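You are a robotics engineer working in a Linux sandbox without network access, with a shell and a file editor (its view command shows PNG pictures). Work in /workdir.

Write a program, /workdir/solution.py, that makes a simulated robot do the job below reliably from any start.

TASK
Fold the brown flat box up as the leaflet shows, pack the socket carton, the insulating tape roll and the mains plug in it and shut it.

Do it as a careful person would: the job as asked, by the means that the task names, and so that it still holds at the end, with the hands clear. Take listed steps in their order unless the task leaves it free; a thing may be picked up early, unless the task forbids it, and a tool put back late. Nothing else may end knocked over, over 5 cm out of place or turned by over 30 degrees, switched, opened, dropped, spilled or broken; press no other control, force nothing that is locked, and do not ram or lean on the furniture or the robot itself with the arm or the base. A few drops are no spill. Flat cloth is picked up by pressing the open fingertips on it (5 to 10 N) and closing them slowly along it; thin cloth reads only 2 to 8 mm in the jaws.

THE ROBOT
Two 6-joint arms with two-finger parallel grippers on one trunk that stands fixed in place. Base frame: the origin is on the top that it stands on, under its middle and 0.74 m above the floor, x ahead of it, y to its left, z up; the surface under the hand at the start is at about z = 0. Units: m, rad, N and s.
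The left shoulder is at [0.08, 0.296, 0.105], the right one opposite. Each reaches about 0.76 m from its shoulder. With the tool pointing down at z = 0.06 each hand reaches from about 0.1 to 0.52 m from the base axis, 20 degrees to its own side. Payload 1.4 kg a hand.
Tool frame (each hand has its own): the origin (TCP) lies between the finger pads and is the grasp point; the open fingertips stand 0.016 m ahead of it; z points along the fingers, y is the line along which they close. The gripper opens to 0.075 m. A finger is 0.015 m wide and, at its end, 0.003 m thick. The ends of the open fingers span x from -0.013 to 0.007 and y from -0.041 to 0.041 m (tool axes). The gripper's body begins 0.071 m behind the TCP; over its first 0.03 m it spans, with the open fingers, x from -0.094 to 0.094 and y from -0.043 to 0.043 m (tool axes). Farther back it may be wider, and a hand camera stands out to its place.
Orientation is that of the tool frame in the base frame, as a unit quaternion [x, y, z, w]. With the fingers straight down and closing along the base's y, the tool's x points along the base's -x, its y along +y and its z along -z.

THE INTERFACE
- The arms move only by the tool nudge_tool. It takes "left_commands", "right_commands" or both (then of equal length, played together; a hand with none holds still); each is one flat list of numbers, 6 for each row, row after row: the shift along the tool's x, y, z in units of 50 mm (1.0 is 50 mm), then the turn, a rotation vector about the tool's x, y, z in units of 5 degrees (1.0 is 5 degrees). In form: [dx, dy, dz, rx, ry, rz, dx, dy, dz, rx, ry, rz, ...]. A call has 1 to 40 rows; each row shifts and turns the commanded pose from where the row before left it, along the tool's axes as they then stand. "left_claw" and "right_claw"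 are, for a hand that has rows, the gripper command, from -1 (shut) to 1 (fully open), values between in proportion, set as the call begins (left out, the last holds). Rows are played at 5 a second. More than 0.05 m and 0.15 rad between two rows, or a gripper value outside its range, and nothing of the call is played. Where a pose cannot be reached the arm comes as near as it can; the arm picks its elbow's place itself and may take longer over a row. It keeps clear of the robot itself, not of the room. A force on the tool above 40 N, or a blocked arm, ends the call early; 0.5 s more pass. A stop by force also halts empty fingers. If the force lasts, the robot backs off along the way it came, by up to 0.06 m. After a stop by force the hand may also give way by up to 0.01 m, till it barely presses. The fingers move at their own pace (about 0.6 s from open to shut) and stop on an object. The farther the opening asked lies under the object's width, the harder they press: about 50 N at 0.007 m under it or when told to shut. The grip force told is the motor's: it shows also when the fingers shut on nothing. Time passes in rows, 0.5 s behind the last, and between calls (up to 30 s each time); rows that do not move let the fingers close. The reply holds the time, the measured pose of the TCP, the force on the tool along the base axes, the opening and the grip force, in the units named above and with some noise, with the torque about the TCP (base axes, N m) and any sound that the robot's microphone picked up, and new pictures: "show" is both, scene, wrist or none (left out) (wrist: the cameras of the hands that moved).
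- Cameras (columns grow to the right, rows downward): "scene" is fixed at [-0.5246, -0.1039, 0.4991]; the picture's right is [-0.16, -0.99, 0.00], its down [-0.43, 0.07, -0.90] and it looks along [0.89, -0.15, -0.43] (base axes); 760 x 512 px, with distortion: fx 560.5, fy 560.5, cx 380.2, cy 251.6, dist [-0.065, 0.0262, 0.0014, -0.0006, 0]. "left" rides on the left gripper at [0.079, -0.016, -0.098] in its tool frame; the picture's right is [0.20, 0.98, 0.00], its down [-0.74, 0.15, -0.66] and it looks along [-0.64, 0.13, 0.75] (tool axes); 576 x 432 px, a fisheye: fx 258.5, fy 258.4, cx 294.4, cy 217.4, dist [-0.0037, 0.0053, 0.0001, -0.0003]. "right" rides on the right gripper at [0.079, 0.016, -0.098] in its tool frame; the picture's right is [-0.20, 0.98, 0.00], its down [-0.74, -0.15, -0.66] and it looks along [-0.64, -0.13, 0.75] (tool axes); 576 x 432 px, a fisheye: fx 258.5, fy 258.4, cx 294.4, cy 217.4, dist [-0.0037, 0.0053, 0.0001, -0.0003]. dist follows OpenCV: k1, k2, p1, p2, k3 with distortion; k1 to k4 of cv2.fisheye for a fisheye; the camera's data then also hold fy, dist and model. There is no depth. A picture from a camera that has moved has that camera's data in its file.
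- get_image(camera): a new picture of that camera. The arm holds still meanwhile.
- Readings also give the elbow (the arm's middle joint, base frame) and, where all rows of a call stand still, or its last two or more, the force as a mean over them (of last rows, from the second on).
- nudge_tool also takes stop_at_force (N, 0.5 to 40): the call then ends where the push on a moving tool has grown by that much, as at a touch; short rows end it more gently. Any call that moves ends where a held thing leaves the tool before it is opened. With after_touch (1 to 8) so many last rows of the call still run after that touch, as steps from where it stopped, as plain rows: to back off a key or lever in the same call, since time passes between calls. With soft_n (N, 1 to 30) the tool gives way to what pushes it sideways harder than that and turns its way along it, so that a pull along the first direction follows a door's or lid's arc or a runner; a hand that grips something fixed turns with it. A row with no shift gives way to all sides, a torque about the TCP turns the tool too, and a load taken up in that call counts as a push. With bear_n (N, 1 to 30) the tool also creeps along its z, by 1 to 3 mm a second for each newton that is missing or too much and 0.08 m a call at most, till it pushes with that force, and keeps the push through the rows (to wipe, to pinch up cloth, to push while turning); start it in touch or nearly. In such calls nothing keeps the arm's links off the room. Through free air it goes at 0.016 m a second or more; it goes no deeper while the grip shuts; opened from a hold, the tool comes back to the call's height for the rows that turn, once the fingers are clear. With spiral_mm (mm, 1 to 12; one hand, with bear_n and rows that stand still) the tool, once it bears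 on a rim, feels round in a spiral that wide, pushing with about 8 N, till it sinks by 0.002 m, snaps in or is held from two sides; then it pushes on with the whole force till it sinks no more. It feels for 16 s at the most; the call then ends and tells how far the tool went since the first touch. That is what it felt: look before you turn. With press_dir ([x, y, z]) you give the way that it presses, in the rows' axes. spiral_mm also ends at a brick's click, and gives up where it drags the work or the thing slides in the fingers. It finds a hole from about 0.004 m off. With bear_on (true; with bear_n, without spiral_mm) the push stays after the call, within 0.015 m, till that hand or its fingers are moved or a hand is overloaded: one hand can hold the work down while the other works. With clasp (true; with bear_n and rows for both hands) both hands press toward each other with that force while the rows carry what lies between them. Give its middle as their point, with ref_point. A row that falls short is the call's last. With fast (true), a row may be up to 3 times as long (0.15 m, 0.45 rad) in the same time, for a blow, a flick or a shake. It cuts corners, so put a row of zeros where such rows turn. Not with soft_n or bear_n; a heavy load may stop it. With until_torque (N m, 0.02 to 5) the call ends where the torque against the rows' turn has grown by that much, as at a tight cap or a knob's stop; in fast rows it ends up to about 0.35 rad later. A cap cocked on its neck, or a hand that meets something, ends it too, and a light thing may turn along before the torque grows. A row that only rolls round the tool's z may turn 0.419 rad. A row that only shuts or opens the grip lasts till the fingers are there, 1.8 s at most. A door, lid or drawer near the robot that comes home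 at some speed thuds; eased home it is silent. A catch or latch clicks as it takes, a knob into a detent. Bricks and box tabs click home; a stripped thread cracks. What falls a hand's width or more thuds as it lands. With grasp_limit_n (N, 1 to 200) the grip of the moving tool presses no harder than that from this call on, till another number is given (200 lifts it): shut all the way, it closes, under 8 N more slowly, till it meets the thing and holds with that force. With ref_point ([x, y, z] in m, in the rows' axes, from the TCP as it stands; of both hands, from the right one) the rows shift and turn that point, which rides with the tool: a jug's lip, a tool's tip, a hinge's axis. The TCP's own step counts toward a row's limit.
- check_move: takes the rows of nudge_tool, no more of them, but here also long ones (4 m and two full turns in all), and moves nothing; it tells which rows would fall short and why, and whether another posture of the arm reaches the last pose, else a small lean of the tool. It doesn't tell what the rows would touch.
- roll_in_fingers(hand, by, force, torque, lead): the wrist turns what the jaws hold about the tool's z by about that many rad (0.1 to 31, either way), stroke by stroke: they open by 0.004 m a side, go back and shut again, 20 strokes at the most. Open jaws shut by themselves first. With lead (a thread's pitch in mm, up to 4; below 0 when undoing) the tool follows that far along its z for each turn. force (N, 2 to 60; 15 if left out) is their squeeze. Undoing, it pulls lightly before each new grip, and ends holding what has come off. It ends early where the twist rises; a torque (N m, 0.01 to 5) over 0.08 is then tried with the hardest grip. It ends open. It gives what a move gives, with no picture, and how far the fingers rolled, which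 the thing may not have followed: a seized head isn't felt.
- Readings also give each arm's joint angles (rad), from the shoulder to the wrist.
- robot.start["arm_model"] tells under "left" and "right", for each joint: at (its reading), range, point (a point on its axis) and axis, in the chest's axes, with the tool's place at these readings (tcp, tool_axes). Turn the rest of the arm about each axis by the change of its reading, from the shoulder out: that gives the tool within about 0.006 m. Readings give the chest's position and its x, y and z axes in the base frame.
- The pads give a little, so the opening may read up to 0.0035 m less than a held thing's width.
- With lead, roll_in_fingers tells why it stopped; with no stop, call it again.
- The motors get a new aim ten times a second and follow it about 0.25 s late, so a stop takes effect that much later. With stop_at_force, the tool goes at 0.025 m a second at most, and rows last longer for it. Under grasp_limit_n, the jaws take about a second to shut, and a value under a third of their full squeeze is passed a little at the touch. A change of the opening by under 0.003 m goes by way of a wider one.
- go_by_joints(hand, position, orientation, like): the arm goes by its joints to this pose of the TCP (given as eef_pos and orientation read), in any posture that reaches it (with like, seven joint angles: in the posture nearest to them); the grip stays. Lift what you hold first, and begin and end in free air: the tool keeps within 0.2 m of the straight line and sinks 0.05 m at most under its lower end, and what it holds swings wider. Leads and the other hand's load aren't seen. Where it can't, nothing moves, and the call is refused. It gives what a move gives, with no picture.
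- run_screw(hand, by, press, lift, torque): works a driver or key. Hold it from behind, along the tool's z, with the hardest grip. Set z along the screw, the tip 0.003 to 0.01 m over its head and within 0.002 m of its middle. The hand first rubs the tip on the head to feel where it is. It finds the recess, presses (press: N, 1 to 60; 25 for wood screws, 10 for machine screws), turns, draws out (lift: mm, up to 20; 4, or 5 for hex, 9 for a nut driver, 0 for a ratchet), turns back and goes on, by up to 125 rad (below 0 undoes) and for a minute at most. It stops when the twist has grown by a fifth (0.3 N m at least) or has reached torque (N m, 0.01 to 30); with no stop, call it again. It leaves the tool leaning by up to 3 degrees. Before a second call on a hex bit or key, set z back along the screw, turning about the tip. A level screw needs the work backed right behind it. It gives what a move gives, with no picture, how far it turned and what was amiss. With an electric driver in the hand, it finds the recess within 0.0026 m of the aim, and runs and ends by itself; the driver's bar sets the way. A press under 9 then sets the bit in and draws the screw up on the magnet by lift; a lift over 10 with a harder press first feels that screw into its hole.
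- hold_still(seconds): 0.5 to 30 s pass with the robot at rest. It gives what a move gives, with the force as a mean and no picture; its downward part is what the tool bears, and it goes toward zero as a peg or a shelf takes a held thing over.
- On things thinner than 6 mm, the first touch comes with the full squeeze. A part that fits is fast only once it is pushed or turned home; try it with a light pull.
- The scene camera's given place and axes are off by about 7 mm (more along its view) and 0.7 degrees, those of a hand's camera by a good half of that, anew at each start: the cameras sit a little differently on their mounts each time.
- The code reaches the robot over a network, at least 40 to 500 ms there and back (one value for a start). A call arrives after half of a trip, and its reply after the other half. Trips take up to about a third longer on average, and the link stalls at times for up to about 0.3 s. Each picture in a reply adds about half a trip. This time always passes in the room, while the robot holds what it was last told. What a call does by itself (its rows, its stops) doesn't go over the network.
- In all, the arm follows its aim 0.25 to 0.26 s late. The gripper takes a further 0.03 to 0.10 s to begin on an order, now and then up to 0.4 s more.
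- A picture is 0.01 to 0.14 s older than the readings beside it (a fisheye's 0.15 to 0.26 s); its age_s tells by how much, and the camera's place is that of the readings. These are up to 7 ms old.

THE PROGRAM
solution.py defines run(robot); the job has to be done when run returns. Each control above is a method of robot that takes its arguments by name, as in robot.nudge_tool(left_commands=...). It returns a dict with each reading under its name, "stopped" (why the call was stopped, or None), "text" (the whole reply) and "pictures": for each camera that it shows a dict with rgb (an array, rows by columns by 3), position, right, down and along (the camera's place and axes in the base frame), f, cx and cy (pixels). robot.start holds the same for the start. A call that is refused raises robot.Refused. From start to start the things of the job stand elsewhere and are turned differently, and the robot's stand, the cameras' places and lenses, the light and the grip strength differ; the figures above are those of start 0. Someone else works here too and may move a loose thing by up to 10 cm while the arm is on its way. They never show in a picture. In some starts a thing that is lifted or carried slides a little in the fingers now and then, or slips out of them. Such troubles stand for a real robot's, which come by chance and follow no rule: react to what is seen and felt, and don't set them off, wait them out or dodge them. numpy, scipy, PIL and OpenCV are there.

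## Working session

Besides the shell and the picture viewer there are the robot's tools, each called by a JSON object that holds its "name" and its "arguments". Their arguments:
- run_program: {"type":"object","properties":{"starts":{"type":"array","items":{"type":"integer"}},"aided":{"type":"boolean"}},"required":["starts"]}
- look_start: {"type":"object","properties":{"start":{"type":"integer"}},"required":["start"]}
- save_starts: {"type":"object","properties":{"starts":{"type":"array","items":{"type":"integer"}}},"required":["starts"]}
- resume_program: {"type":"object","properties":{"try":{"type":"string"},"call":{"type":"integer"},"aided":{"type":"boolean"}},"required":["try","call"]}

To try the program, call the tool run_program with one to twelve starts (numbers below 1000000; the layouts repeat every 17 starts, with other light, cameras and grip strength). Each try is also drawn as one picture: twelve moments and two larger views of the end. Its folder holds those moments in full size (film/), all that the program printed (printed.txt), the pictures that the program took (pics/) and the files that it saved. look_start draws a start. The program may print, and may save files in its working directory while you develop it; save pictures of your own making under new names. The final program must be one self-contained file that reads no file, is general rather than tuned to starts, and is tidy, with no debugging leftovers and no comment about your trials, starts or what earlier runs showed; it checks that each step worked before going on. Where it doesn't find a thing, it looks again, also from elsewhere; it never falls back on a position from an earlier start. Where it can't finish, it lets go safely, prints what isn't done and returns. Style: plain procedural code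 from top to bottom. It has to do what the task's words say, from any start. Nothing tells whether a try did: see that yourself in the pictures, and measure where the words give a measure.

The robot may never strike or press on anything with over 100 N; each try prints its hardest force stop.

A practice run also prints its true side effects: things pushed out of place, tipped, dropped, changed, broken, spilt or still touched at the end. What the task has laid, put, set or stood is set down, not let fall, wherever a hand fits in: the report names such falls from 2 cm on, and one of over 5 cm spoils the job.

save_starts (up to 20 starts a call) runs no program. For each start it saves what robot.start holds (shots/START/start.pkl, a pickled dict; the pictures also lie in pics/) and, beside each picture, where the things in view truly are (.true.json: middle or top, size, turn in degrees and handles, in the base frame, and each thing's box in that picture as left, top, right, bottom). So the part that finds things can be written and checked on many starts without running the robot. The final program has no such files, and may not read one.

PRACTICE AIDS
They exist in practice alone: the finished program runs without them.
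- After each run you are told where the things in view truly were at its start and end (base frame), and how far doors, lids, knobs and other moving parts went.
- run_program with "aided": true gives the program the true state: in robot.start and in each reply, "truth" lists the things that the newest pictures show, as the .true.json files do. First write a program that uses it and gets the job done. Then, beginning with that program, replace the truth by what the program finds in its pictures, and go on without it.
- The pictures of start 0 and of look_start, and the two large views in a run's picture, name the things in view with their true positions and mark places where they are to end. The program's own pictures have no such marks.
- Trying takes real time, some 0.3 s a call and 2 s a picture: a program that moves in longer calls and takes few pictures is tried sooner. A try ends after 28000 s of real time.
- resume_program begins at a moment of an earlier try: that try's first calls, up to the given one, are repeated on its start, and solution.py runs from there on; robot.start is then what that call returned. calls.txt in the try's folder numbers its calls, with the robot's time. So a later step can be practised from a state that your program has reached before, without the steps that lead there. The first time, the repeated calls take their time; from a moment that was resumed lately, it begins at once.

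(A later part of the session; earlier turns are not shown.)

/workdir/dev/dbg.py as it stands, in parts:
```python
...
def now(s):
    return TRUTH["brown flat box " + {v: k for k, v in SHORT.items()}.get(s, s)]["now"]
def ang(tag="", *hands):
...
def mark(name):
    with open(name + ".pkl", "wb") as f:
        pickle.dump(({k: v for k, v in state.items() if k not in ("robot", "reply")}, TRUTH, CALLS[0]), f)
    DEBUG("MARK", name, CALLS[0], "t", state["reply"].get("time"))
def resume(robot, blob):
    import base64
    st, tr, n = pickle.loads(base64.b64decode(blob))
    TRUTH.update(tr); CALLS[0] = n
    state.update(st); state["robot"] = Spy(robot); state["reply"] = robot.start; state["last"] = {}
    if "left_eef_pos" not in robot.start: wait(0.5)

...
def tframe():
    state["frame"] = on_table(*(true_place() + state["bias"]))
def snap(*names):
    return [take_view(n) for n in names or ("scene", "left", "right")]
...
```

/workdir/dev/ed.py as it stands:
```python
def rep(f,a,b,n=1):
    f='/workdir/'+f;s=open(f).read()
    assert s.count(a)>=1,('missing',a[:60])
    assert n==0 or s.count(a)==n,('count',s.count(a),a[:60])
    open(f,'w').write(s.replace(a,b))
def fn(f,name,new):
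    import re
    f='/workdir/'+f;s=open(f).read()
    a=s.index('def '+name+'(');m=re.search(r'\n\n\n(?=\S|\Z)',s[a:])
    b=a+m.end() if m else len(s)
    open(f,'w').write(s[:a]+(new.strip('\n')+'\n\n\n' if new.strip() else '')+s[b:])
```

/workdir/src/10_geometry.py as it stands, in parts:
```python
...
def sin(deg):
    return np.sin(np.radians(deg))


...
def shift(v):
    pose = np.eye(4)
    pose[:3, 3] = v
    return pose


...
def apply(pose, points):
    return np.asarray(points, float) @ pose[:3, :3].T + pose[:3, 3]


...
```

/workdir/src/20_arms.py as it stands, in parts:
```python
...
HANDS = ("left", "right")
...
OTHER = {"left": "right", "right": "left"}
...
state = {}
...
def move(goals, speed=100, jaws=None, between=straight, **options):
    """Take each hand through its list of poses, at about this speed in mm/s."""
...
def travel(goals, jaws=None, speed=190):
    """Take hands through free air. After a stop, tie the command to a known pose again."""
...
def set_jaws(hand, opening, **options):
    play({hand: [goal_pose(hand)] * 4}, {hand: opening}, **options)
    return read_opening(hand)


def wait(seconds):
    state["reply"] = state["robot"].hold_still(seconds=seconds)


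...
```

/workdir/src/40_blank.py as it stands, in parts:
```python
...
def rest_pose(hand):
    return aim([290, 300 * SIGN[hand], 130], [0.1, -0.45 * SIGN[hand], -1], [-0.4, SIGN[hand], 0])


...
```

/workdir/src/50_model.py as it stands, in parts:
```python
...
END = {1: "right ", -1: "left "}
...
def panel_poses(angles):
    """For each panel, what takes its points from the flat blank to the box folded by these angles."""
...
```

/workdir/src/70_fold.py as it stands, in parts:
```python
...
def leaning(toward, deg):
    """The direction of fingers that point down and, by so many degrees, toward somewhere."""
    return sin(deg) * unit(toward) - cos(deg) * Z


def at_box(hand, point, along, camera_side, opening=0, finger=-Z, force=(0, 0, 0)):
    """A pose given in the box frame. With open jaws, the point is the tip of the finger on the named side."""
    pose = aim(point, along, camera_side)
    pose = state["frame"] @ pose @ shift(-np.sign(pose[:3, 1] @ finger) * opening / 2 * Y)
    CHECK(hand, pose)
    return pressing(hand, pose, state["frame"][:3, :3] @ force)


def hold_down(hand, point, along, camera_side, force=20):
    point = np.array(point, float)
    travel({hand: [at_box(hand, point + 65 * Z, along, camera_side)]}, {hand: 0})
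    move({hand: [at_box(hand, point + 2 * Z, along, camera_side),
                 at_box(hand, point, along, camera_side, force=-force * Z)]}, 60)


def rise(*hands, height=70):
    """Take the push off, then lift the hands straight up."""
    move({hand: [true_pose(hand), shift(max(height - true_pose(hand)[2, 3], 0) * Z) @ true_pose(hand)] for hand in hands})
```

{"name": "run_program", "arguments": {"starts": [2], "aided": true}}

```text
start 2: the program ran to its end; ended at 148 s after 91 calls; force stops 0; side effects: none; picture: runs/017_start2/film.png
truly, at the start (base frame, m): brown flat box middle [0.275, -0.038, 0.002], turned 93.0 degrees; socket carton middle [0.197, -0.431, 0.013], turned -90.0 degrees; brown flat box inside top [0.273, -0.038, 0.003], turned 93.0 degrees; insulating tape roll middle [0.09, 0.14, 0.009], turned -172.0 degrees; mains plug middle [0.232, 0.222, 0.01], turned 81.0 degrees; brown flat box left front ear middle [0.367, -0.147, 0.002], turned to -0.0 degrees (shut 90.0, open 0.0); brown flat box left side middle [0.28, -0.152, 0.002], turned to 0.0 degrees (shut 90.0, open 0.0); brown flat box right front ear middle [0.356, 0.081, 0.002], turned to -0.0 degrees (shut 90.0, open 0.0); brown flat box left back ear middle [0.197, -0.155, 0.002], turned to 0.0 degrees (shut 90.0, open 0.0); brown flat box right side middle [0.269, 0.076, 0.002], turned to 0.0 degrees (shut 90.0, open 0.0); brown flat box wall top middle [0.385, -0.032, 0.002], turned to -0.0 degrees (shut 90.0, open 0.0); brown flat box inner wall middle [0.41, -0.031, 0.002], turned to -0.0 degrees (shut 90.0, open 0.0); brown flat box front wall middle [0.359, -0.033, 0.002], turned to -0.0 degrees (shut 90.0, open 0.0); brown flat box right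 back ear middle [0.186, 0.072, 0.002], turned to 0.0 degrees (shut 90.0, open 0.0); brown flat box left lid wing middle [0.114, -0.149, 0.002], turned to 0.0 degrees (shut 90.0, open 0.0); brown flat box back wall middle [0.191, -0.042, 0.002], turned to -0.0 degrees (shut 90.0, open 0.0)
truly, at the end (base frame, m): brown flat box middle [0.275, -0.038, 0.002], turned 93.0 degrees; socket carton middle [0.197, -0.431, 0.013], turned -90.0 degrees; brown flat box inside top [0.273, -0.038, 0.003], turned 93.0 degrees; insulating tape roll middle [0.09, 0.14, 0.009], turned -172.0 degrees; mains plug middle [0.232, 0.222, 0.01], turned 81.0 degrees; brown flat box left side middle [0.28, -0.152, 0.002], turned to 0.1 degrees (shut 90.0, open 0.0); brown flat box left back ear middle [0.197, -0.156, 0.002], turned to 0.1 degrees (shut 90.0, open 0.0); brown flat box left front ear middle [0.367, -0.147, 0.002], turned to -0.0 degrees (shut 90.0, open 0.0); brown flat box right side middle [0.269, 0.076, 0.002], turned to 0.1 degrees (shut 90.0, open 0.0); brown flat box right front ear middle [0.356, 0.08, 0.002], turned to -0.0 degrees (shut 90.0, open 0.0); brown flat box left lid wing middle [0.114, -0.149, 0.002], turned to 0.0 degrees (shut 90.0, open 0.0); brown flat box right back ear middle [0.186, 0.072, 0.002], turned to 0.1 degrees (shut 90.0, open 0.0); brown flat box front wall middle [0.359, -0.034, 0.002], turned to 0.0 degrees (shut 90.0, open 0.0); brown flat box back wall middle [0.191, -0.042, 0.002], turned to 0.0 degrees (shut 90.0, open 0.0); brown flat box wall top middle [0.385, -0.032, 0.002], turned to -0.0 degrees (shut 90.0, open 0.0); brown flat box inner wall middle [0.41, -0.031, 0.002], turned to -0.0 degrees (shut 90.0, open 0.0)
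truly, parts that move: brown flat box left front ear turns from 90 (shut) to 0 (open) degrees: -0 at the start, -0 to -0 on the way, -0 at the end; brown flat box left side turns from 90 (shut) to 0 (open) degrees: 0 at the start, 0 to 12.1 on the way, 0.1 at the end; brown flat box right front ear turns from 90 (shut) to 0 (open) degrees: -0 at the start, -0 to -0 on the way, -0 at the end; brown flat box left back ear turns from 90 (shut) to 0 (open) degrees: 0 at the start, 0 to 0.1 on the way, 0.1 at the end; brown flat box right side turns from 90 (shut) to 0 (open) degrees: 0 at the start, 0 to 5.1 on the way, 0.1 at the end; brown flat box wall top turns from 90 (shut) to 0 (open) degrees: -0 at the start, -0 to -0 on the way, -0 at the end; brown flat box inner wall turns from 90 (shut) to 0 (open) degrees: -0 at the start, -0 to -0 on the way, -0 at the end; brown flat box front wall turns from 90 (shut) to 0 (open) degrees: -0 at the start, -0 to -0 on the way, 0 at the end
```

```bash
cd /workdir; ./lg | grep -v '^left\|^right\|^scene'
```

```text
== 017_start2
calib [1.2 0.8 1.7 1.9 1.7 1.8 1.2 2.3 1.5 2.5 2.5 1.5 1.8 1.8 2.  1.7 3.  2.1 1.9] [[270.4 -35.   93.6]]
calib [1.2 0.7 1.7 1.9 1.8 1.8 1.2 2.2 1.5 2.5 2.5 1.5 1.8 1.8 2.  1.7 3.  2.1 1.9] [[270.5 -35.   93.6]]
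MARK cal 43 t 60.5
45 hold l[20 2 -1.3] F[2 -2 24] o0.0 |  ([0.275, -0.038, 0.002], 93.0, 0)
47 down r[-139 1 13.9] F[-2 2 3] o29.7 |  
48 push r[-127 2 16.8] F[-10 -0 1] o30.2 |  
49 lift 8 r[-127 2 20.3] F[-10 -1 -2] o30.5 | Ls=4 
50 lift 16 r[-127 2 22.5] F[-6 -0 -3] o30.3 | Ls=7 
51 lift 30 r[-125 2 26.2] F[-6 -0 -3] o30.4 | Ls=12 
52 lift 45 r[-114 3 40.6] F[-1 -1 -3] o30.0 | Ls=0 
53 under r[-97 0 49.1] F[-2 -2 0] o30.0 |  
54 100 r[-77 2 49.8] F[-2 -2 0] o30.0 |  
55 150 r[-59 2 25.0] F[1 4 -2] o30.0 |  
56 rel r[-105 1 38.8] F[2 1 -0] o30.0 |  
57 165 r[-57 1 16.2] F[-3 -2 2] o30.1 |  
58 rel r[-105 1 38.5] F[3 2 0] o30.2 |  
59 175 r[-56 1 15.9] F[-2 -0 7] o29.8 |  
60 rel r[-105 2 38.1] F[1 0 -1] o30.3 |  
61 185 r[-54 1 15.3] F[-4 -1 8] o29.6 |  
62 rel r[-106 2 38.6] F[1 3 0] o29.9 |  
67 done |  
MARK s1 67 t 105.5
69 hold r[-21 2 -1.0] F[-2 4 20] o0.0 |  
71 down l[136 -1 11.9] F[4 3 7] o29.9 |  
72 push l[123 -0 15.7] F[9 -1 -1] o31.0 |  
73 lift 8 l[123 0 19.6] F[6 -2 -3] o30.6 | Rs=5 
74 lift 16 l[114 5 31.9] F[1 -3 -4] o30.1 | Rs=0 
75 lift 30 l[110 5 41.1] F[1 3 0] o30.1 |  
76 lift 45 l[108 3 44.5] F[1 0 -2] o30.1 |  
77 under l[92 1 50.4] F[1 0 2] o30.1 |  
78 100 l[75 4 48.5] F[2 0 0] o30.1 |  
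79 150 l[57 1 24.5] F[1 1 3] o30.1 |  
80 rel l[101 -1 37.4] F[-3 -5 1] o30.1 |  
81 165 l[56 -0 14.9] F[1 -1 2] o30.1 |  
82 rel l[100 -1 36.3] F[-1 5 0] o30.1 |  
83 175 l[54 -1 14.5] F[3 -0 6] o29.8 |  
84 rel l[101 -2 37.5] F[-1 3 -2] o29.8 |  
85 185 l[53 0 14.2] F[6 1 10] o29.6 |  
86 rel l[101 -1 37.5] F[-0 3 2] o30.0 |  
91 done |  
MARK s2 91 t 147.4
```

```bash
cd /workdir; cat > dev/e3.py <<'E'
def side(hand, s, lean, tops, pushes):
    holder = OTHER[hand]
    name = END[s] + "side"
    hold_down(holder, [-15 * s, 0, 4], leaning(s * X, 25), Y, 25); ang("hold", holder)
    along = leaning(-s * X, lean)
    def tip(r, lift, a, push=0, up=0, level=False):
        P = panel_poses({name: a})[name]
        return at_box(hand, apply(P, [s * (91.5 + r), 0, lift]), along, Y, 30, force=(np.eye(3) if level else P[:3, :3]) @ [-s * push, 0, up])
    z = 2.9 * sin(lean)
    for push in pushes:
        travel({hand: [tip(55, 40, 0)]}, {hand: 30})
        move({hand: [tip(55, 6, 0), tip(52, z, 0, 0, -2.5)]}, 40)
        move({hand: [tip(45.5, z, 0, 2, -2), tip(45.5, z, 0, push, -2)]}, 40); ang("push %d" % push, hand)
        move({hand: [tip(45.5, 2, a, push * k, 2, True) for a, k in ((10, 1), (25, 0.9))]}, 60); ang("lift", hand)
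        if now(name) > 15: break
    wait(5); ang("wait", hand)
    move({hand: [tip(45.5, 2, 45, 6, 0, True)]}, 40); ang("45", hand)
    move({hand: [tip(44, -1, 52, 0, 2), tip(33, -1, 60, 0, 3)]}, 40); ang("under", hand)
    move({hand: [tip(33, -1, 80, 0, 3), tip(33, -1, 100, 0, 3)]}, 60); ang("100", hand)
    for top in tops if now(name) > 40 else ():
        move({hand: [tip(33, -2, a, 0, 4) for a in np.linspace(100, top, 4)]}, 60); ang(str(top), hand)
        move({hand: [tip(33, -2, a) for a in np.linspace(top, 55, 6)]}, 60); ang("rel", hand)
        if now(END[s] + "side") > 87: break
    rise(hand, holder)
    travel({h: [rest_pose(h)] for h in HANDS}); snap(); ang("done")

def run(robot):
    resume(robot, BLOB)
    side("right", -1, 60, (150, 165, 175, 185), (6, 8, 10, 12, 15, 18))
    tframe(); mark("s1")
    side("left", 1, 45, (150, 165, 175, 185), (6, 8, 10, 12, 15, 18))
    tframe(); mark("s2")
E
./mk dev/e3.py runs/017_start2/cal.pkl
```

```text
(no output)
```

{"name": "resume_program", "arguments": {"try": "017_start2", "call": 43, "aided": true}}

```text
start 2: the program ran to its end; ended at 178 s after 66 calls; force stops 0; side effects: none; picture: runs/018_start2/film.png
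truly, at the start (base frame, m): brown flat box middle [0.275, -0.038, 0.002], turned 93.0 degrees; socket carton middle [0.197, -0.431, 0.013], turned -90.0 degrees; brown flat box inside top [0.273, -0.038, 0.003], turned 93.0 degrees; insulating tape roll middle [0.09, 0.14, 0.009], turned -172.0 degrees; mains plug middle [0.232, 0.222, 0.01], turned 81.0 degrees; brown flat box left front ear middle [0.367, -0.147, 0.002], turned to -0.0 degrees (shut 90.0, open 0.0); brown flat box left side middle [0.28, -0.152, 0.002], turned to 0.0 degrees (shut 90.0, open 0.0); brown flat box right front ear middle [0.356, 0.081, 0.002], turned to -0.0 degrees (shut 90.0, open 0.0); brown flat box left back ear middle [0.197, -0.155, 0.002], turned to 0.0 degrees (shut 90.0, open 0.0); brown flat box right side middle [0.269, 0.076, 0.002], turned to 0.0 degrees (shut 90.0, open 0.0); brown flat box wall top middle [0.385, -0.032, 0.002], turned to -0.0 degrees (shut 90.0, open 0.0); brown flat box inner wall middle [0.41, -0.031, 0.002], turned to -0.0 degrees (shut 90.0, open 0.0); brown flat box front wall middle [0.359, -0.033, 0.002], turned to -0.0 degrees (shut 90.0, open 0.0); brown flat box right back ear middle [0.186, 0.072, 0.002], turned to 0.0 degrees (shut 90.0, open 0.0); brown flat box left lid wing middle [0.114, -0.149, 0.002], turned to 0.0 degrees (shut 90.0, open 0.0); brown flat box back wall middle [0.191, -0.042, 0.002], turned to -0.0 degrees (shut 90.0, open 0.0)
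truly, at the end (base frame, m): brown flat box middle [0.275, -0.038, 0.002], turned 93.0 degrees; socket carton middle [0.197, -0.431, 0.013], turned -90.0 degrees; brown flat box inside top [0.273, -0.038, 0.003], turned 93.0 degrees; insulating tape roll middle [0.09, 0.14, 0.009], turned -172.0 degrees; mains plug middle [0.232, 0.222, 0.01], turned 81.0 degrees; brown flat box left side middle [0.28, -0.131, 0.024], turned to 83.9 degrees (shut 90.0, open 0.0); brown flat box left back ear middle [0.197, -0.142, 0.023], turned to -13.6 degrees (shut 90.0, open 0.0); brown flat box left front ear middle [0.366, -0.134, 0.023], turned to -13.6 degrees (shut 90.0, open 0.0); brown flat box right side middle [0.27, 0.073, 0.014], turned to 33.1 degrees (shut 90.0, open 0.0); brown flat box right front ear middle [0.356, 0.077, 0.014], turned to -0.0 degrees (shut 90.0, open 0.0); brown flat box left lid wing middle [0.115, -0.149, 0.002], turned to 0.0 degrees (shut 90.0, open 0.0); brown flat box right back ear middle [0.186, 0.068, 0.014], turned to 0.1 degrees (shut 90.0, open 0.0); brown flat box front wall middle [0.359, -0.033, 0.002], turned to 0.0 degrees (shut 90.0, open 0.0); brown flat box back wall middle [0.191, -0.042, 0.002], turned to 0.1 degrees (shut 90.0, open 0.0); brown flat box wall top middle [0.385, -0.032, 0.002], turned to -0.0 degrees (shut 90.0, open 0.0); brown flat box inner wall middle [0.411, -0.031, 0.002], turned to -0.0 degrees (shut 90.0, open 0.0)
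truly, parts that move: brown flat box left front ear turns from 90 (shut) to 0 (open) degrees: -0 at the start, -28.8 to -0 on the way, -13.6 at the end; brown flat box left side turns from 90 (shut) to 0 (open) degrees: 0 at the start, 0 to 147.5 on the way, 83.9 at the end; brown flat box right front ear turns from 90 (shut) to 0 (open) degrees: -0 at the start, -0 to -0 on the way, -0 at the end; brown flat box left back ear turns from 90 (shut) to 0 (open) degrees: 0 at the start, -28.7 to 0.1 on the way, -13.6 at the end; brown flat box right side turns from 90 (shut) to 0 (open) degrees: 0 at the start, 0 to 60.6 on the way, 33.1 at the end; brown flat box wall top turns from 90 (shut) to 0 (open) degrees: -0 at the start, -0 to -0 on the way, -0 at the end; brown flat box inner wall turns from 90 (shut) to 0 (open) degrees: -0 at the start, -0 to -0 on the way, -0 at the end; brown flat box front wall turns from 90 (shut) to 0 (open) degrees: -0 at the start, -0 to -0 on the way, 0 at the end
```

```bash
cd /workdir; ./lg; tail -2 $(bash dev/last)/calls.txt
```

```text
== 018_start2
45 hold l[21 2 -4.6] F[5 2 25] o0.0 |  ([0.275, -0.038, 0.002], 93.0, 0)
48 push 6 r[-128 3 16.3] F[-7 -0 3] o30.1 |  
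49 lift r[-115 1 44.7] F[-1 -0 -2] o30.1 |  
52 push 8 r[-128 2 15.0] F[-5 2 2] o30.2 |  
53 lift r[-119 0 40.0] F[-1 -0 -5] o30.2 | Ls=3 
56 push 10 r[-128 2 15.0] F[-10 -4 0] o30.5 |  
57 lift r[-124 2 32.2] F[-6 0 -5] o30.3 | Ls=23 
58 wait r[-124 2 32.2] F[-7 1 -2] o30.3 |  
59 45 r[-119 2 40.5] F[-7 5 -0] o30.2 | Ls=36 
60 under r[-103 0 54.3] F[-8 0 5] o30.0 | Ls=64 
61 100 r[-76 1 58.3] F[-0 5 3] o29.8 | Ls=101 
62 150 r[-57 1 39.3] F[-5 2 10] o29.5 | Ls=137 Lf=-5 Lb=-5 ([0.275, -0.038, 0.001], 93.0, 0)
63 rel r[-105 -0 40.8] F[3 2 1] o30.1 | Ls=70 Lf=-1 Lb=-1 ([0.275, -0.038, 0.002], 93.0, 0)
64 165 r[-60 1 33.6] F[-10 1 11] o29.8 | Ls=141 Lf=-12 Lb=-12 ([0.275, -0.038, 0.001], 93.0, 0)
65 rel r[-105 2 38.6] F[1 3 1] o29.9 | Ls=76 Lf=-4 Lb=-4 ([0.275, -0.038, 0.002], 93.0, 0)
66 175 r[-59 1 31.4] F[-12 2 14] o29.7 | Ls=144 Lf=-20 Lb=-20 ([0.275, -0.037, 0.001], 93.0, 0)
67 rel r[-106 1 38.0] F[4 5 1] o30.2 | Ls=81 Lf=-9 Lb=-9 ([0.275, -0.037, 0.002], 93.0, 0)
68 185 r[-58 1 29.8] F[-13 0 16] o29.2 | Ls=148 Lf=-29 Lb=-29 ([0.275, -0.037, 0.001], 93.0, 0)
69 rel r[-105 2 39.7] F[3 2 -0] o30.3 | Ls=84 Lf=-14 Lb=-14 ([0.275, -0.037, 0.002], 93.0, 0)
74 done |  ([0.275, -0.038, 0.002], 93.0, 0)
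MARK s1 74 t 120.9
76 hold r[-23 4 -3.2] F[-2 4 22] o0.0 |  
79 push 6 l[125 1 12.9] F[5 0 0] o30.5 |  
80 lift l[111 1 44.2] F[1 0 -1] o29.8 |  
83 push 8 l[125 3 13.7] F[5 -1 0] o30.2 |  
84 lift l[110 4 46.7] F[0 -1 -5] o30.0 |  
87 push 10 l[124 1 14.5] F[8 -3 -2] o30.4 |  
88 lift l[106 5 50.2] F[1 -0 -1] o29.9 |  
91 push 12 l[124 2 14.2] F[8 -0 1] o30.8 |  
92 lift l[105 6 51.6] F[1 1 -0] o30.1 | Rs=2 
95 push 15 l[124 3 15.5] F[9 -5 -2] o30.5 |  ([0.275, -0.038, 0.001], 93.0, 0)
96 lift l[107 9 52.0] F[2 -1 -3] o29.9 | Rs=12 ([0.275, -0.038, 0.002], 93.0, 0)
99 push 18 l[110 9 29.4] F[4 1 -2] o30.5 | Rs=34 
100 lift l[103 11 51.3] F[2 -0 -10] o30.5 | Rs=61 
101 wait l[99 16 60.3] F[3 -1 -3] o30.2 | Rs=33 
102 45 l[105 3 54.5] F[0 3 -1] o30.2 |  
103 under l[93 1 51.8] F[1 0 0] o30.2 |  
104 100 l[75 4 49.2] F[3 4 1] o30.2 |  
109 done |  
MARK s2 109 t 177.3
108 177.4 s get_image
109 177.5 s get_image
```

```bash
cd /workdir; cat > dev/e3.py <<'E'
def side(hand, s, lean, hold, pushes):
    holder = OTHER[hand]
    name = END[s] + "side"
    hold_down(holder, [-15 * s, 0, 4], leaning(s * X, 25), Y, 22); ang("hold", holder)
    along = leaning(-s * X, lean)
    def tip(r, lift, a, push=0, up=0, level=False):
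        P = panel_poses({name: a})[name]
        return at_box(hand, apply(P, [s * (91.5 + r), 0, lift]), leaning(-s * X, np.interp(a, [60, 140], [lean, 45])), Y, 34, force=(np.eye(3) if level else P[:3, :3]) @ [-s * push, 0, up])
    z = 2.9 * sin(lean)
    for push in pushes:
        travel({hand: [tip(55, 40, 0)]}, {hand: 34})
        move({hand: [tip(55, 6, 0), tip(52, z, 0, 0, -2.5)]}, 40)
        move({hand: [tip(45.5, z, 0, 2, -2), tip(45.5, z, 0, push, -2)]}, 40); ang("push %d" % push, hand)
        move({hand: [tip(45.5, 2, a, push * k, 2, True) for a, k in ((10, 1), (25, 0.9))]}, 60); ang("lift", hand)
        if now(name) > 15: break
    move({hand: [tip(45.5, 2, 45, 6, 0, True), tip(45.5, 2, 60, 3, 0, True)]}, 60); ang("60", hand)
    move({hand: [tip(45.5, 2, 45), tip(58, 2, 30), tip(52, 6, 0)]}, 60); ang("off", hand); snap()
    move({hand: [tip(36, 5, 0), tip(35, -1, 30), tip(35, -1, 60, 0, 3), tip(35, -1, 90, 0, 3), tip(35, -2, 115, 0, 4), tip(35, -2, 142, 0, 7)]}, 60); ang("top", hand)
    wait(hold)
    move({hand: [tip(35, -2, a) for a in np.linspace(140, 55, 6)]}, 60); ang("rel", hand)
    rise(hand, holder)
    travel({h: [rest_pose(h)] for h in HANDS}); snap(); ang("done")

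def ear(hand, s, e, gap):
    name = END[s] + ("front ear" if e < 0 else "back ear")
    along = leaning(-Y, 15 + 15 * e)
    def tip(r, lift, a, z=22):
        P = panel_poses({name: a, END[s] + "side": now(END[s] + "side")})[name]
        return at_box(hand, apply(P, [s * (90 + z), e * (58.3 + r), lift]), along, Y, 54, -s * X)
    a0 = now(name)
    travel({hand: [tip(32, -17, a0, 70)]}, {hand: 54})
    move({hand: [tip(32, -17, a0)] + [tip(32, -7, a) for a in (30, 60, 90)]}, 70); ang("90", hand)
    move({hand: [tip(32, -6, a) for a in (115, 135)]}, 70); ang("135", hand)
    move({hand: [at_box(hand, [s * 88, e * 30, 22], along, Y)] * 4}, 70, {hand: gap}); ang("squeeze", hand)
    set_jaws(hand, 54)
    move({hand: [tip(32, -8, a) for a in (120, 95, 75)] + [tip(32, -8, 75, 70)]}); ang("rel", hand)

def run(robot):
    resume(robot, BLOB)
    side("right", -1, 68, 30, (6, 8, 10, 12, 15, 18))
    tframe(); mark("s1")
    side("left", 1, 68, 15, (6, 8, 10, 12, 15, 18))
    tframe(); mark("s2")
    for hand, s in (("left", 1), ("right", -1)):
        hold_down(OTHER[hand], [-35 * s, 0, 4], leaning(s * X, 20), Y, 12); ang("hold", OTHER[hand])
        ear(hand, s, -1, 9 + 2 * s)
        ear(hand, s, 1, 9 + 2 * s)
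        rise(OTHER[hand])
        travel({h: [rest_pose(h)] for h in HANDS}); snap(); ang("done"); tframe()
    mark("ears")
E
./mk dev/e3.py runs/017_start2/cal.pkl
```

```text
(no output)
```

{"name": "resume_program", "arguments": {"try": "017_start2", "call": 43, "aided": true}}

```text
start 2: the program ran to its end; ended at 241 s after 84 calls; force stops 0; side effects: none; picture: runs/019_start2/film.png
truly, at the start (base frame, m): brown flat box middle [0.275, -0.038, 0.002], turned 93.0 degrees; socket carton middle [0.197, -0.431, 0.013], turned -90.0 degrees; brown flat box inside top [0.273, -0.038, 0.003], turned 93.0 degrees; insulating tape roll middle [0.09, 0.14, 0.009], turned -172.0 degrees; mains plug middle [0.232, 0.222, 0.01], turned 81.0 degrees; brown flat box left front ear middle [0.367, -0.147, 0.002], turned to -0.0 degrees (shut 90.0, open 0.0); brown flat box left side middle [0.28, -0.152, 0.002], turned to 0.0 degrees (shut 90.0, open 0.0); brown flat box right front ear middle [0.356, 0.081, 0.002], turned to -0.0 degrees (shut 90.0, open 0.0); brown flat box left back ear middle [0.197, -0.155, 0.002], turned to 0.0 degrees (shut 90.0, open 0.0); brown flat box right side middle [0.269, 0.076, 0.002], turned to 0.0 degrees (shut 90.0, open 0.0); brown flat box wall top middle [0.385, -0.032, 0.002], turned to -0.0 degrees (shut 90.0, open 0.0); brown flat box inner wall middle [0.41, -0.031, 0.002], turned to -0.0 degrees (shut 90.0, open 0.0); brown flat box front wall middle [0.359, -0.033, 0.002], turned to -0.0 degrees (shut 90.0, open 0.0); brown flat box right back ear middle [0.186, 0.072, 0.002], turned to 0.0 degrees (shut 90.0, open 0.0); brown flat box left lid wing middle [0.114, -0.149, 0.002], turned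 to 0.0 degrees (shut 90.0, open 0.0); brown flat box back wall middle [0.191, -0.042, 0.002], turned to -0.0 degrees (shut 90.0, open 0.0)
truly, at the end (base frame, m): brown flat box middle [0.267, 0.006, 0.002], turned 91.0 degrees; socket carton middle [0.197, -0.431, 0.013], turned -90.0 degrees; brown flat box inside top [0.265, 0.006, 0.003], turned 91.0 degrees; insulating tape roll middle [0.088, 0.156, 0.009], turned -169.0 degrees; mains plug middle [0.232, 0.222, 0.01], turned 81.0 degrees; brown flat box right side middle [0.265, 0.12, 0.004], turned to 5.3 degrees (shut 90.0, open 0.0); brown flat box right front ear middle [0.352, 0.121, 0.004], turned to 0.9 degrees (shut 90.0, open 0.0); brown flat box left side middle [0.268, -0.089, 0.024], turned to 81.2 degrees (shut 90.0, open 0.0); brown flat box left front ear middle [0.355, -0.088, 0.024], turned to -1.1 degrees (shut 90.0, open 0.0); brown flat box right back ear middle [0.182, 0.119, 0.004], turned to 0.6 degrees (shut 90.0, open 0.0); brown flat box left back ear middle [0.184, -0.089, 0.024], turned to 1.5 degrees (shut 90.0, open 0.0); brown flat box right lid wing middle [0.1, 0.108, 0.002], turned to 0.2 degrees (shut 90.0, open 0.0); brown flat box left lid wing middle [0.102, -0.099, 0.002], turned to 0.3 degrees (shut 90.0, open 0.0); brown flat box front wall middle [0.351, 0.007, 0.002], turned to -0.0 degrees (shut 90.0, open 0.0); brown flat box wall top middle [0.377, 0.008, 0.002], turned to 0.5 degrees (shut 90.0, open 0.0); brown flat box inner wall middle [0.402, 0.008, 0.002], turned to 1.2 degrees (shut 90.0, open 0.0)
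truly, parts that move: brown flat box left front ear turns from 90 (shut) to 0 (open) degrees: -0 at the start, -3.4 to 11.6 on the way, -1.1 at the end; brown flat box left side turns from 90 (shut) to 0 (open) degrees: 0 at the start, 0 to 136.2 on the way, 81.2 at the end; brown flat box right front ear turns from 90 (shut) to 0 (open) degrees: -0 at the start, -0 to 1 on the way, 0.9 at the end; brown flat box left back ear turns from 90 (shut) to 0 (open) degrees: 0 at the start, -3.4 to 9.9 on the way, 1.5 at the end; brown flat box right side turns from 90 (shut) to 0 (open) degrees: 0 at the start, 0 to 15.3 on the way, 5.3 at the end; brown flat box wall top turns from 90 (shut) to 0 (open) degrees: -0 at the start, -0 to 0.7 on the way, 0.5 at the end; brown flat box inner wall turns from 90 (shut) to 0 (open) degrees: -0 at the start, -0 to 1.6 on the way, 1.2 at the end; brown flat box front wall turns from 90 (shut) to 0 (open) degrees: -0 at the start, -3.2 to 0.6 on the way, -0 at the end
```

```bash
cd /workdir; ./lg
```

```text
== 019_start2
45 hold l[20 1 -1.6] F[1 -1 23] o0.0 |  ([0.275, -0.038, 0.002], 93.0, 0)
48 push 6 r[-129 4 18.5] F[-9 -3 -2] o34.1 |  
49 lift r[-119 1 44.1] F[-5 -3 -3] o34.1 |  
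52 push 8 r[-129 3 18.1] F[-5 0 2] o34.3 |  
53 lift r[-126 3 35.1] F[-7 -0 -4] o34.4 | Ls=22 
54 60 r[-113 2 51.0] F[-7 4 2] o34.2 | Ls=48 
55 off r[-137 2 22.7] F[3 1 2] o34.1 | Ls=20 
59 top r[-56 -1 36.3] F[-6 -1 6] o33.8 | Ls=135 
61 rel r[-108 1 43.8] F[4 5 2] o34.0 | Ls=81 
66 done |  
MARK s1 66 t 125.7
68 hold r[-23 2 -0.9] F[-1 -1 21] o0.0 |  
71 push 6 l[130 -1 18.5] F[5 -0 1] o34.1 |  
72 lift l[123 2 41.5] F[1 0 -3] o34.1 |  
75 push 8 l[130 -1 18.4] F[7 -3 2] o34.2 |  
76 lift l[126 -1 35.5] F[1 -3 -6] o34.2 | Rs=15 
77 60 l[106 2 57.4] F[-1 1 -7] o34.0 | Rs=3 
78 off l[135 -1 22.7] F[0 -0 2] o34.0 |  
82 top l[56 2 26.8] F[2 1 -5] o34.0 |  ([0.275, -0.039, 0.002], 93.0, 0)
84 rel l[106 -1 44.9] F[0 -3 3] o34.0 |  
89 done |  
MARK s2 89 t 173.9
91 hold r[-42 3 0.7] F[-0 -0 11] o0.0 |  
93 90 l[140 -71 33.3] F[-6 -7 0] o53.9 | Rs=6 ([0.275, -0.04, 0.002], 93.0, 0)
94 135 l[138 -41 30.2] F[-3 -4 -0] o53.9 |  
95 squeeze l[89 -30 22.0] F[1 -0 -0] o11.5 |  
97 rel l[184 -74 36.4] F[-5 -7 2] o54.4 |  
   unreachable? left [177.42  96.84 -14.78] (array([ 1.27, -0.12,  2.47,  0.65,  2.08,  1.28]), np.float64(0.5874282390453023))
   unreachable? left [177.64  94.11  12.17] (array([ 1.27, -0.17,  2.38,  0.78,  2.08,  1.29]), np.float64(0.6697649436097701))
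   unreachable? left [186.31  93.06  26.91] (array([ 1.23, -0.18,  2.33,  0.83,  2.07,  1.25]), np.float64(0.708127155136953))
99 90 l[140 68 33.2] F[0 2 1] o54.4 |  ([0.274, -0.04, 0.002], 94.0, 0)
100 135 l[137 43 31.4] F[-0 2 -0] o54.4 |  
101 squeeze l[89 33 22.2] F[3 0 0] o10.5 |  
   unreachable? left [192.21  93.13  31.72] (array([ 1.21, -0.18,  2.32,  0.83,  2.07,  1.22]), np.float64(0.7015375382841007))
103 rel l[182 75 36.4] F[-5 1 1] o54.1 |  
108 done |  
110 hold l[39 2 1.4] F[2 -1 14] o0.0 |  
112 90 r[-111 -85 26.5] F[-4 -7 1] o53.8 | Ls=105 Lf=12 
113 135 r[-108 -82 26.5] F[-6 -10 5] o53.7 | Ls=109 fw=-3 ([0.274, -0.04, 0.002], 94.0, 1)
114 squeeze r[-96 -55 22.9] F[-1 -5 0] o6.9 | Ls=103 fw=-1 ([0.271, -0.04, 0.002], 93.0, 0)
116 rel r[-71 -73 55.4] F[-5 7 -3] o54.1 | Ls=82 Lf=0 ([0.273, -0.039, 0.002], 94.0, 0)
   unreachable? right [ 194.56 -193.21   66.52] (array([ 0.9 , -0.69,  2.47,  0.98,  1.95,  0.76]), np.float64(0.55054423205897))
118 90 r[-113 84 20.1] F[-9 6 -0] o53.6 | Ls=106 Lb=10 
119 135 r[-118 73 9.1] F[-7 12 8] o53.6 | Ls=110 fw=1 bw=-2 ([0.273, -0.039, 0.002], 94.0, 1)
120 squeeze r[-95 38 19.1] F[1 1 0] o6.8 | Ls=105 Lb=1 bw=0 ([0.274, -0.039, 0.002], 94.0, 0)
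122 rel r[-83 70 37.0] F[-7 -3 2] o53.6 | Ls=136 Lb=-2 ([0.27, -0.037, 0.002], 91.0, 0)
127 done | Ls=81 Lb=2 ([0.267, 0.006, 0.002], 91.0, 0)
MARK ears 127 t 240.6
```

```bash
cd /workdir; cd dev; python3 - <<'E'
from ed import *
s=open('e3.py').read()
a=s.index('def ear');b=s.index('def run')
s=s[:a]+'''def ear(hand, s, e, gap):
    name = END[s] + ("front ear" if e < 0 else "back ear")
    def tip(r, lift, a, z=9):
        P = panel_poses({name: a, END[s] + "side": 90})[name]
        along = leaning(-Y, 16 + 19 * e) - s * X * np.interp(a, [50, 110], [0.42, 0])
        return shift(-state["frame"][:3, :3] @ along / -along[2] * (z - 9)) @ at_box(hand, apply(P, [s * 99, e * (58.3 + r), lift]), along, Y, 54, -s * X)
    a0 = now(name)
    travel({hand: [tip(45, -17, a0, 65)]}, {hand: 54})
    move({hand: [tip(45, -17, a0)] + [tip(45, -5, a) for a in (25, 50)]}, 70); ang("50", hand)
    move({hand: [tip(42, -5, a) for a in (75, 100)]}, 70); ang("100", hand)
    move({hand: [tip(38, -3, a) for a in (120, 145)]}, 70); ang("145", hand)
    move({hand: [at_box(hand, [s * 88, e * 25, 12], leaning(-Y, 16 + 19 * e), Y)] * 4}, 70, {hand: gap}); ang("squeeze", hand)
    set_jaws(hand, 54)
    move({hand: [tip(40, -8, a) for a in (120, 95, 75)] + [tip(40, -8, 75, 65)]}); ang("rel", hand)

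'''+s[b:]
s=s.replace('(6, 8, 10, 12, 15, 18)','(12, 15)')
open('e3.py','w').write(s)
E
cd ..; ./mk dev/e3.py runs/017_start2/cal.pkl
```

```text
(no output)
```

{"name": "resume_program", "arguments": {"try": "017_start2", "call": 43, "aided": true}}

```text
start 2: the program crashed; ended at 224 s after 71 calls; force stops 2, the hardest at 59 N; side effects: none; picture: runs/020_start2/film.png
truly, at the start (base frame, m): brown flat box middle [0.275, -0.038, 0.002], turned 93.0 degrees; socket carton middle [0.197, -0.431, 0.013], turned -90.0 degrees; brown flat box inside top [0.273, -0.038, 0.003], turned 93.0 degrees; insulating tape roll middle [0.09, 0.14, 0.009], turned -172.0 degrees; mains plug middle [0.232, 0.222, 0.01], turned 81.0 degrees; brown flat box left front ear middle [0.367, -0.147, 0.002], turned to -0.0 degrees (shut 90.0, open 0.0); brown flat box left side middle [0.28, -0.152, 0.002], turned to 0.0 degrees (shut 90.0, open 0.0); brown flat box right front ear middle [0.356, 0.081, 0.002], turned to -0.0 degrees (shut 90.0, open 0.0); brown flat box left back ear middle [0.197, -0.155, 0.002], turned to 0.0 degrees (shut 90.0, open 0.0); brown flat box right side middle [0.269, 0.076, 0.002], turned to 0.0 degrees (shut 90.0, open 0.0); brown flat box wall top middle [0.385, -0.032, 0.002], turned to -0.0 degrees (shut 90.0, open 0.0); brown flat box inner wall middle [0.41, -0.031, 0.002], turned to -0.0 degrees (shut 90.0, open 0.0); brown flat box front wall middle [0.359, -0.033, 0.002], turned to -0.0 degrees (shut 90.0, open 0.0); brown flat box right back ear middle [0.186, 0.072, 0.002], turned to 0.0 degrees (shut 90.0, open 0.0); brown flat box left lid wing middle [0.114, -0.149, 0.002], turned to 0.0 degrees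 (shut 90.0, open 0.0); brown flat box back wall middle [0.191, -0.042, 0.002], turned to -0.0 degrees (shut 90.0, open 0.0)
truly, at the end (base frame, m): brown flat box middle [0.308, -0.094, 0.002], turned 90.0 degrees; socket carton middle [0.197, -0.431, 0.013], turned -90.0 degrees; brown flat box inside top [0.306, -0.094, 0.003], turned 90.0 degrees; insulating tape roll middle [0.09, 0.14, 0.009], turned -172.0 degrees; mains plug middle [0.232, 0.222, 0.01], turned 81.0 degrees; brown flat box right side middle [0.308, 0.001, 0.024], turned to 81.8 degrees (shut 90.0, open 0.0); brown flat box right front ear middle [0.373, -0.027, 0.028], turned to 77.2 degrees (shut 90.0, open 0.0); brown flat box front wall middle [0.392, -0.094, 0.002], turned to 0.9 degrees (shut 90.0, open 0.0); brown flat box back wall middle [0.224, -0.094, 0.002], turned to 0.0 degrees (shut 90.0, open 0.0); brown flat box right back ear middle [0.224, 0.0, 0.024], turned to 1.4 degrees (shut 90.0, open 0.0); brown flat box wall top middle [0.418, -0.094, 0.002], turned to -0.0 degrees (shut 90.0, open 0.0); brown flat box left back ear middle [0.225, -0.19, 0.024], turned to -1.1 degrees (shut 90.0, open 0.0); brown flat box left side middle [0.308, -0.189, 0.024], turned to 81.3 degrees (shut 90.0, open 0.0); brown flat box inner wall middle [0.444, -0.094, 0.003], turned to -0.0 degrees (shut 90.0, open 0.0); brown flat box left lid wing middle [0.142, -0.198, 0.002], turned to -0.0 degrees (shut 90.0, open 0.0); brown flat box left front ear middle [0.395, -0.188, 0.024], turned to 1.5 degrees (shut 90.0, open 0.0)
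truly, parts that move: brown flat box left front ear turns from 90 (shut) to 0 (open) degrees: -0 at the start, -4.3 to 14.9 on the way, 1.5 at the end; brown flat box left side turns from 90 (shut) to 0 (open) degrees: 0 at the start, 0 to 136.5 on the way, 81.3 at the end; brown flat box right front ear turns from 90 (shut) to 0 (open) degrees: -0 at the start, -5.5 to 167.9 on the way, 77.2 at the end; brown flat box left back ear turns from 90 (shut) to 0 (open) degrees: 0 at the start, -4.3 to 0.1 on the way, -1.1 at the end; brown flat box right side turns from 90 (shut) to 0 (open) degrees: 0 at the start, 0 to 137.1 on the way, 81.8 at the end; brown flat box wall top turns from 90 (shut) to 0 (open) degrees: -0 at the start, -0.2 to -0 on the way, -0 at the end; brown flat box inner wall turns from 90 (shut) to 0 (open) degrees: -0 at the start, -0 to -0 on the way, -0 at the end; brown flat box front wall turns from 90 (shut) to 0 (open) degrees: -0 at the start, -8.2 to 0.9 on the way, 0.9 at the end
Traceback (most recent call last):
  File "solution.py", line 661, in run
    ear(hand, s, 1, 9 + 2 * s)
    ~~~^^^^^^^^^^^^^^^^^^^^^^^
  File "solution.py", line 644, in ear
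    travel({hand: [tip(45, -17, a0, 65)]}, {hand: 54})
    ~~~~~~^^^^^^^^^^^^^^^^^^^^^^^^^^^^^^^^^^^^^^^^^^^^
  File "solution.py", line 225, in travel
    state["reply"] = state["robot"].go_by_joints(
                     ~~~~~~~~~~~~~~~~~~~~~~~~~~~^
  File "solution.py", line 553, in call
    r = getattr(self.r, name)(**kw)
Refused: it found no way there; nothing moved
```

```bash
cd /workdir; ./lg
```

```text
== 020_start2
45 hold l[20 2 -1.3] F[2 -1 23] o0.0 |  ([0.275, -0.038, 0.002], 93.0, 0)
48 push 12 r[-129 3 18.4] F[-10 -0 1] o34.0 |  
49 lift r[-124 2 36.2] F[-10 1 -2] o34.1 | Ls=23 
50 60 r[-105 2 56.6] F[-3 -3 -0] o34.3 | Ls=9 
51 off r[-136 0 24.3] F[0 1 2] o34.3 |  
55 top r[-56 -0 35.6] F[-5 1 3] o33.9 | Ls=136 Lf=-2 Lb=-2 
57 rel r[-108 2 42.7] F[2 -1 0] o34.0 | Ls=81 
62 done |  
MARK s1 62 t 120.8
64 hold r[-23 2 -0.8] F[-1 -0 22] o0.1 |  
67 push 12 l[129 -1 18.7] F[12 -7 -0] o34.3 |  
68 lift l[125 -1 37.6] F[6 -4 -5] o34.4 | Rs=24 
69 60 l[106 2 57.3] F[2 1 -1] o34.0 | Rs=22 
70 off l[136 -1 22.5] F[2 -0 4] o34.0 |  
74 top l[60 1 32.0] F[8 0 9] o33.7 | Rs=136 Rf=-3 Rb=-3 ([0.275, -0.038, 0.001], 93.0, 0)
76 rel l[107 0 44.7] F[-0 -0 3] o33.7 | Rs=82 Rf=-1 Rb=-1 ([0.275, -0.038, 0.002], 93.0, 0)
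81 done |  
MARK s2 81 t 163.7
83 hold r[-41 4 0.6] F[-2 3 10] o0.1 |  
85 50 l[106 -103 10.0] F[5 -6 7] o54.3 | Rf=20 
86 100 l[76 -60 8.1] F[6 5 -2] o54.1 | Rs=88 Rf=94 
87 145 l[90 -33 8.3] F[-3 -3 -1] o54.1 | Rs=85 Rf=138 
88 squeeze l[87 -27 9.3] F[-1 -1 -1] o10.2 | Rs=90 Rf=168 
90 rel l[94 -79 55.3] F[4 6 -3] o54.0 | Rs=82 Rf=89 
   unreachable? left [167.95  58.93  -3.32] (array([ 1.3 , -0.42,  2.77,  0.22,  2.02,  1.36]), np.float64(0.28537080186067554))
   unreachable? left [178.46  42.29  -3.32] (array([ 1.27, -0.32,  2.72,  0.16,  2.  ,  1.33]), np.float64(0.3378977711256872))
   ! 92 [('stopped', 'stopped in row 7 (left hand): the force on the tool passed its limit at 59 N (the readings are from after the stop); the commanded pose is now the measured one')]
92 50 l[145 117 15.9] F[-0 -2 -3] o54.0 |  
   unreachable? left [195.55  36.42   1.26] (array([ 1.27, -0.16,  2.5 ,  0.36,  2.07,  1.3 ]), np.float64(0.5512185164172432))
   unreachable? left [213.7  34.8   6.7] (array([1.25, 0.02, 2.27, 0.59, 2.13, 1.25]), np.float64(0.7804653880220052))
   ! 93 [('stopped', 'stopped in row 2 (left hand): the force on the tool passed its limit at 40 N (the readings are from after the stop); the commanded pose is now the measured one')]
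93 100 l[137 114 16.3] F[2 0 1] o54.0 |  
   unreachable? left [227.5   42.97   9.  ] (array([1.21, 0.07, 2.21, 0.66, 2.15, 1.2 ]), np.float64(0.8474728808670315))
94 145 l[94 30 6.3] F[-2 1 2] o54.0 | Rb=1 ([0.308, -0.09, 0.002], 89.0, 0)
95 squeeze l[89 26 10.0] F[1 1 -1] o11.5 |  
   unreachable? left [224.4   38.57   9.  ] (array([1.22, 0.08, 2.19, 0.67, 2.15, 1.22]), np.float64(0.8435068250264284))
   unreachable? left [206.75  36.13   5.57] (array([ 1.26, -0.02,  2.33,  0.55,  2.12,  1.27]), np.float64(0.7273084751918004))
   unreachable? left [193.03  39.01   1.26] (array([ 1.27, -0.17,  2.51,  0.37,  2.07,  1.3 ]), np.float64(0.5413792327566793))
   unreachable? left [193.03  39.01   1.26] (array([ 1.27, -0.17,  2.51,  0.37,  2.07,  1.3 ]), np.float64(0.5413792327566793))
   ! 97 [('left hand out of reach, approached as far as the arm can', "row 7 (row 7: the arm would meet the robot's body; short by 0.017 m and 0.0 rad)")]
97 rel l[79 61 12.5] F[-2 -3 3] o54.0 |  ([0.308, -0.095, 0.002], 90.0, 0)
103 done |  
105 hold l[39 0 1.1] F[-1 -4 15] o0.0 | Rf=88 
107 50 r[-84 -105 22.0] F[-7 -7 5] o54.3 | Ls=123 Rs=83 Lf=15 Rf=78 fw=-8 bw=2 ([0.308, -0.095, 0.004], 90.0, 2)
108 100 r[-65 -70 19.8] F[0 -10 -1] o54.4 | Ls=90 Lf=4 fw=1 bw=0 ([0.308, -0.095, 0.002], 90.0, 0)
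109 145 r[-78 -31 22.5] F[-0 3 -1] o54.3 | Ls=81 Lf=2 
   ! 110 [('stopped', 'stopped in row 4 (right hand): the held thing left the tool; the commanded pose is now the measured one')]
110 squeeze r[-94 -30 22.8] F[0 0 0] o6.2 | Ls=84 
112 rel r[-93 -79 55.4] F[-1 5 -4] o54.0 | Ls=81 ([0.308, -0.094, 0.002], 90.0, 0)
   unreachable? right [ 205.06 -229.89   -3.32] (array([-0.13, -1.01,  2.93,  0.66,  1.1 ,  0.15]), np.float64(0.12324491859768605))
   ! 113 [('right hand out of reach, approached as far as the arm can', "row 8 (row 8: the arm would meet the robot's body; short by 0.009 m and 0.017 rad)")]
```

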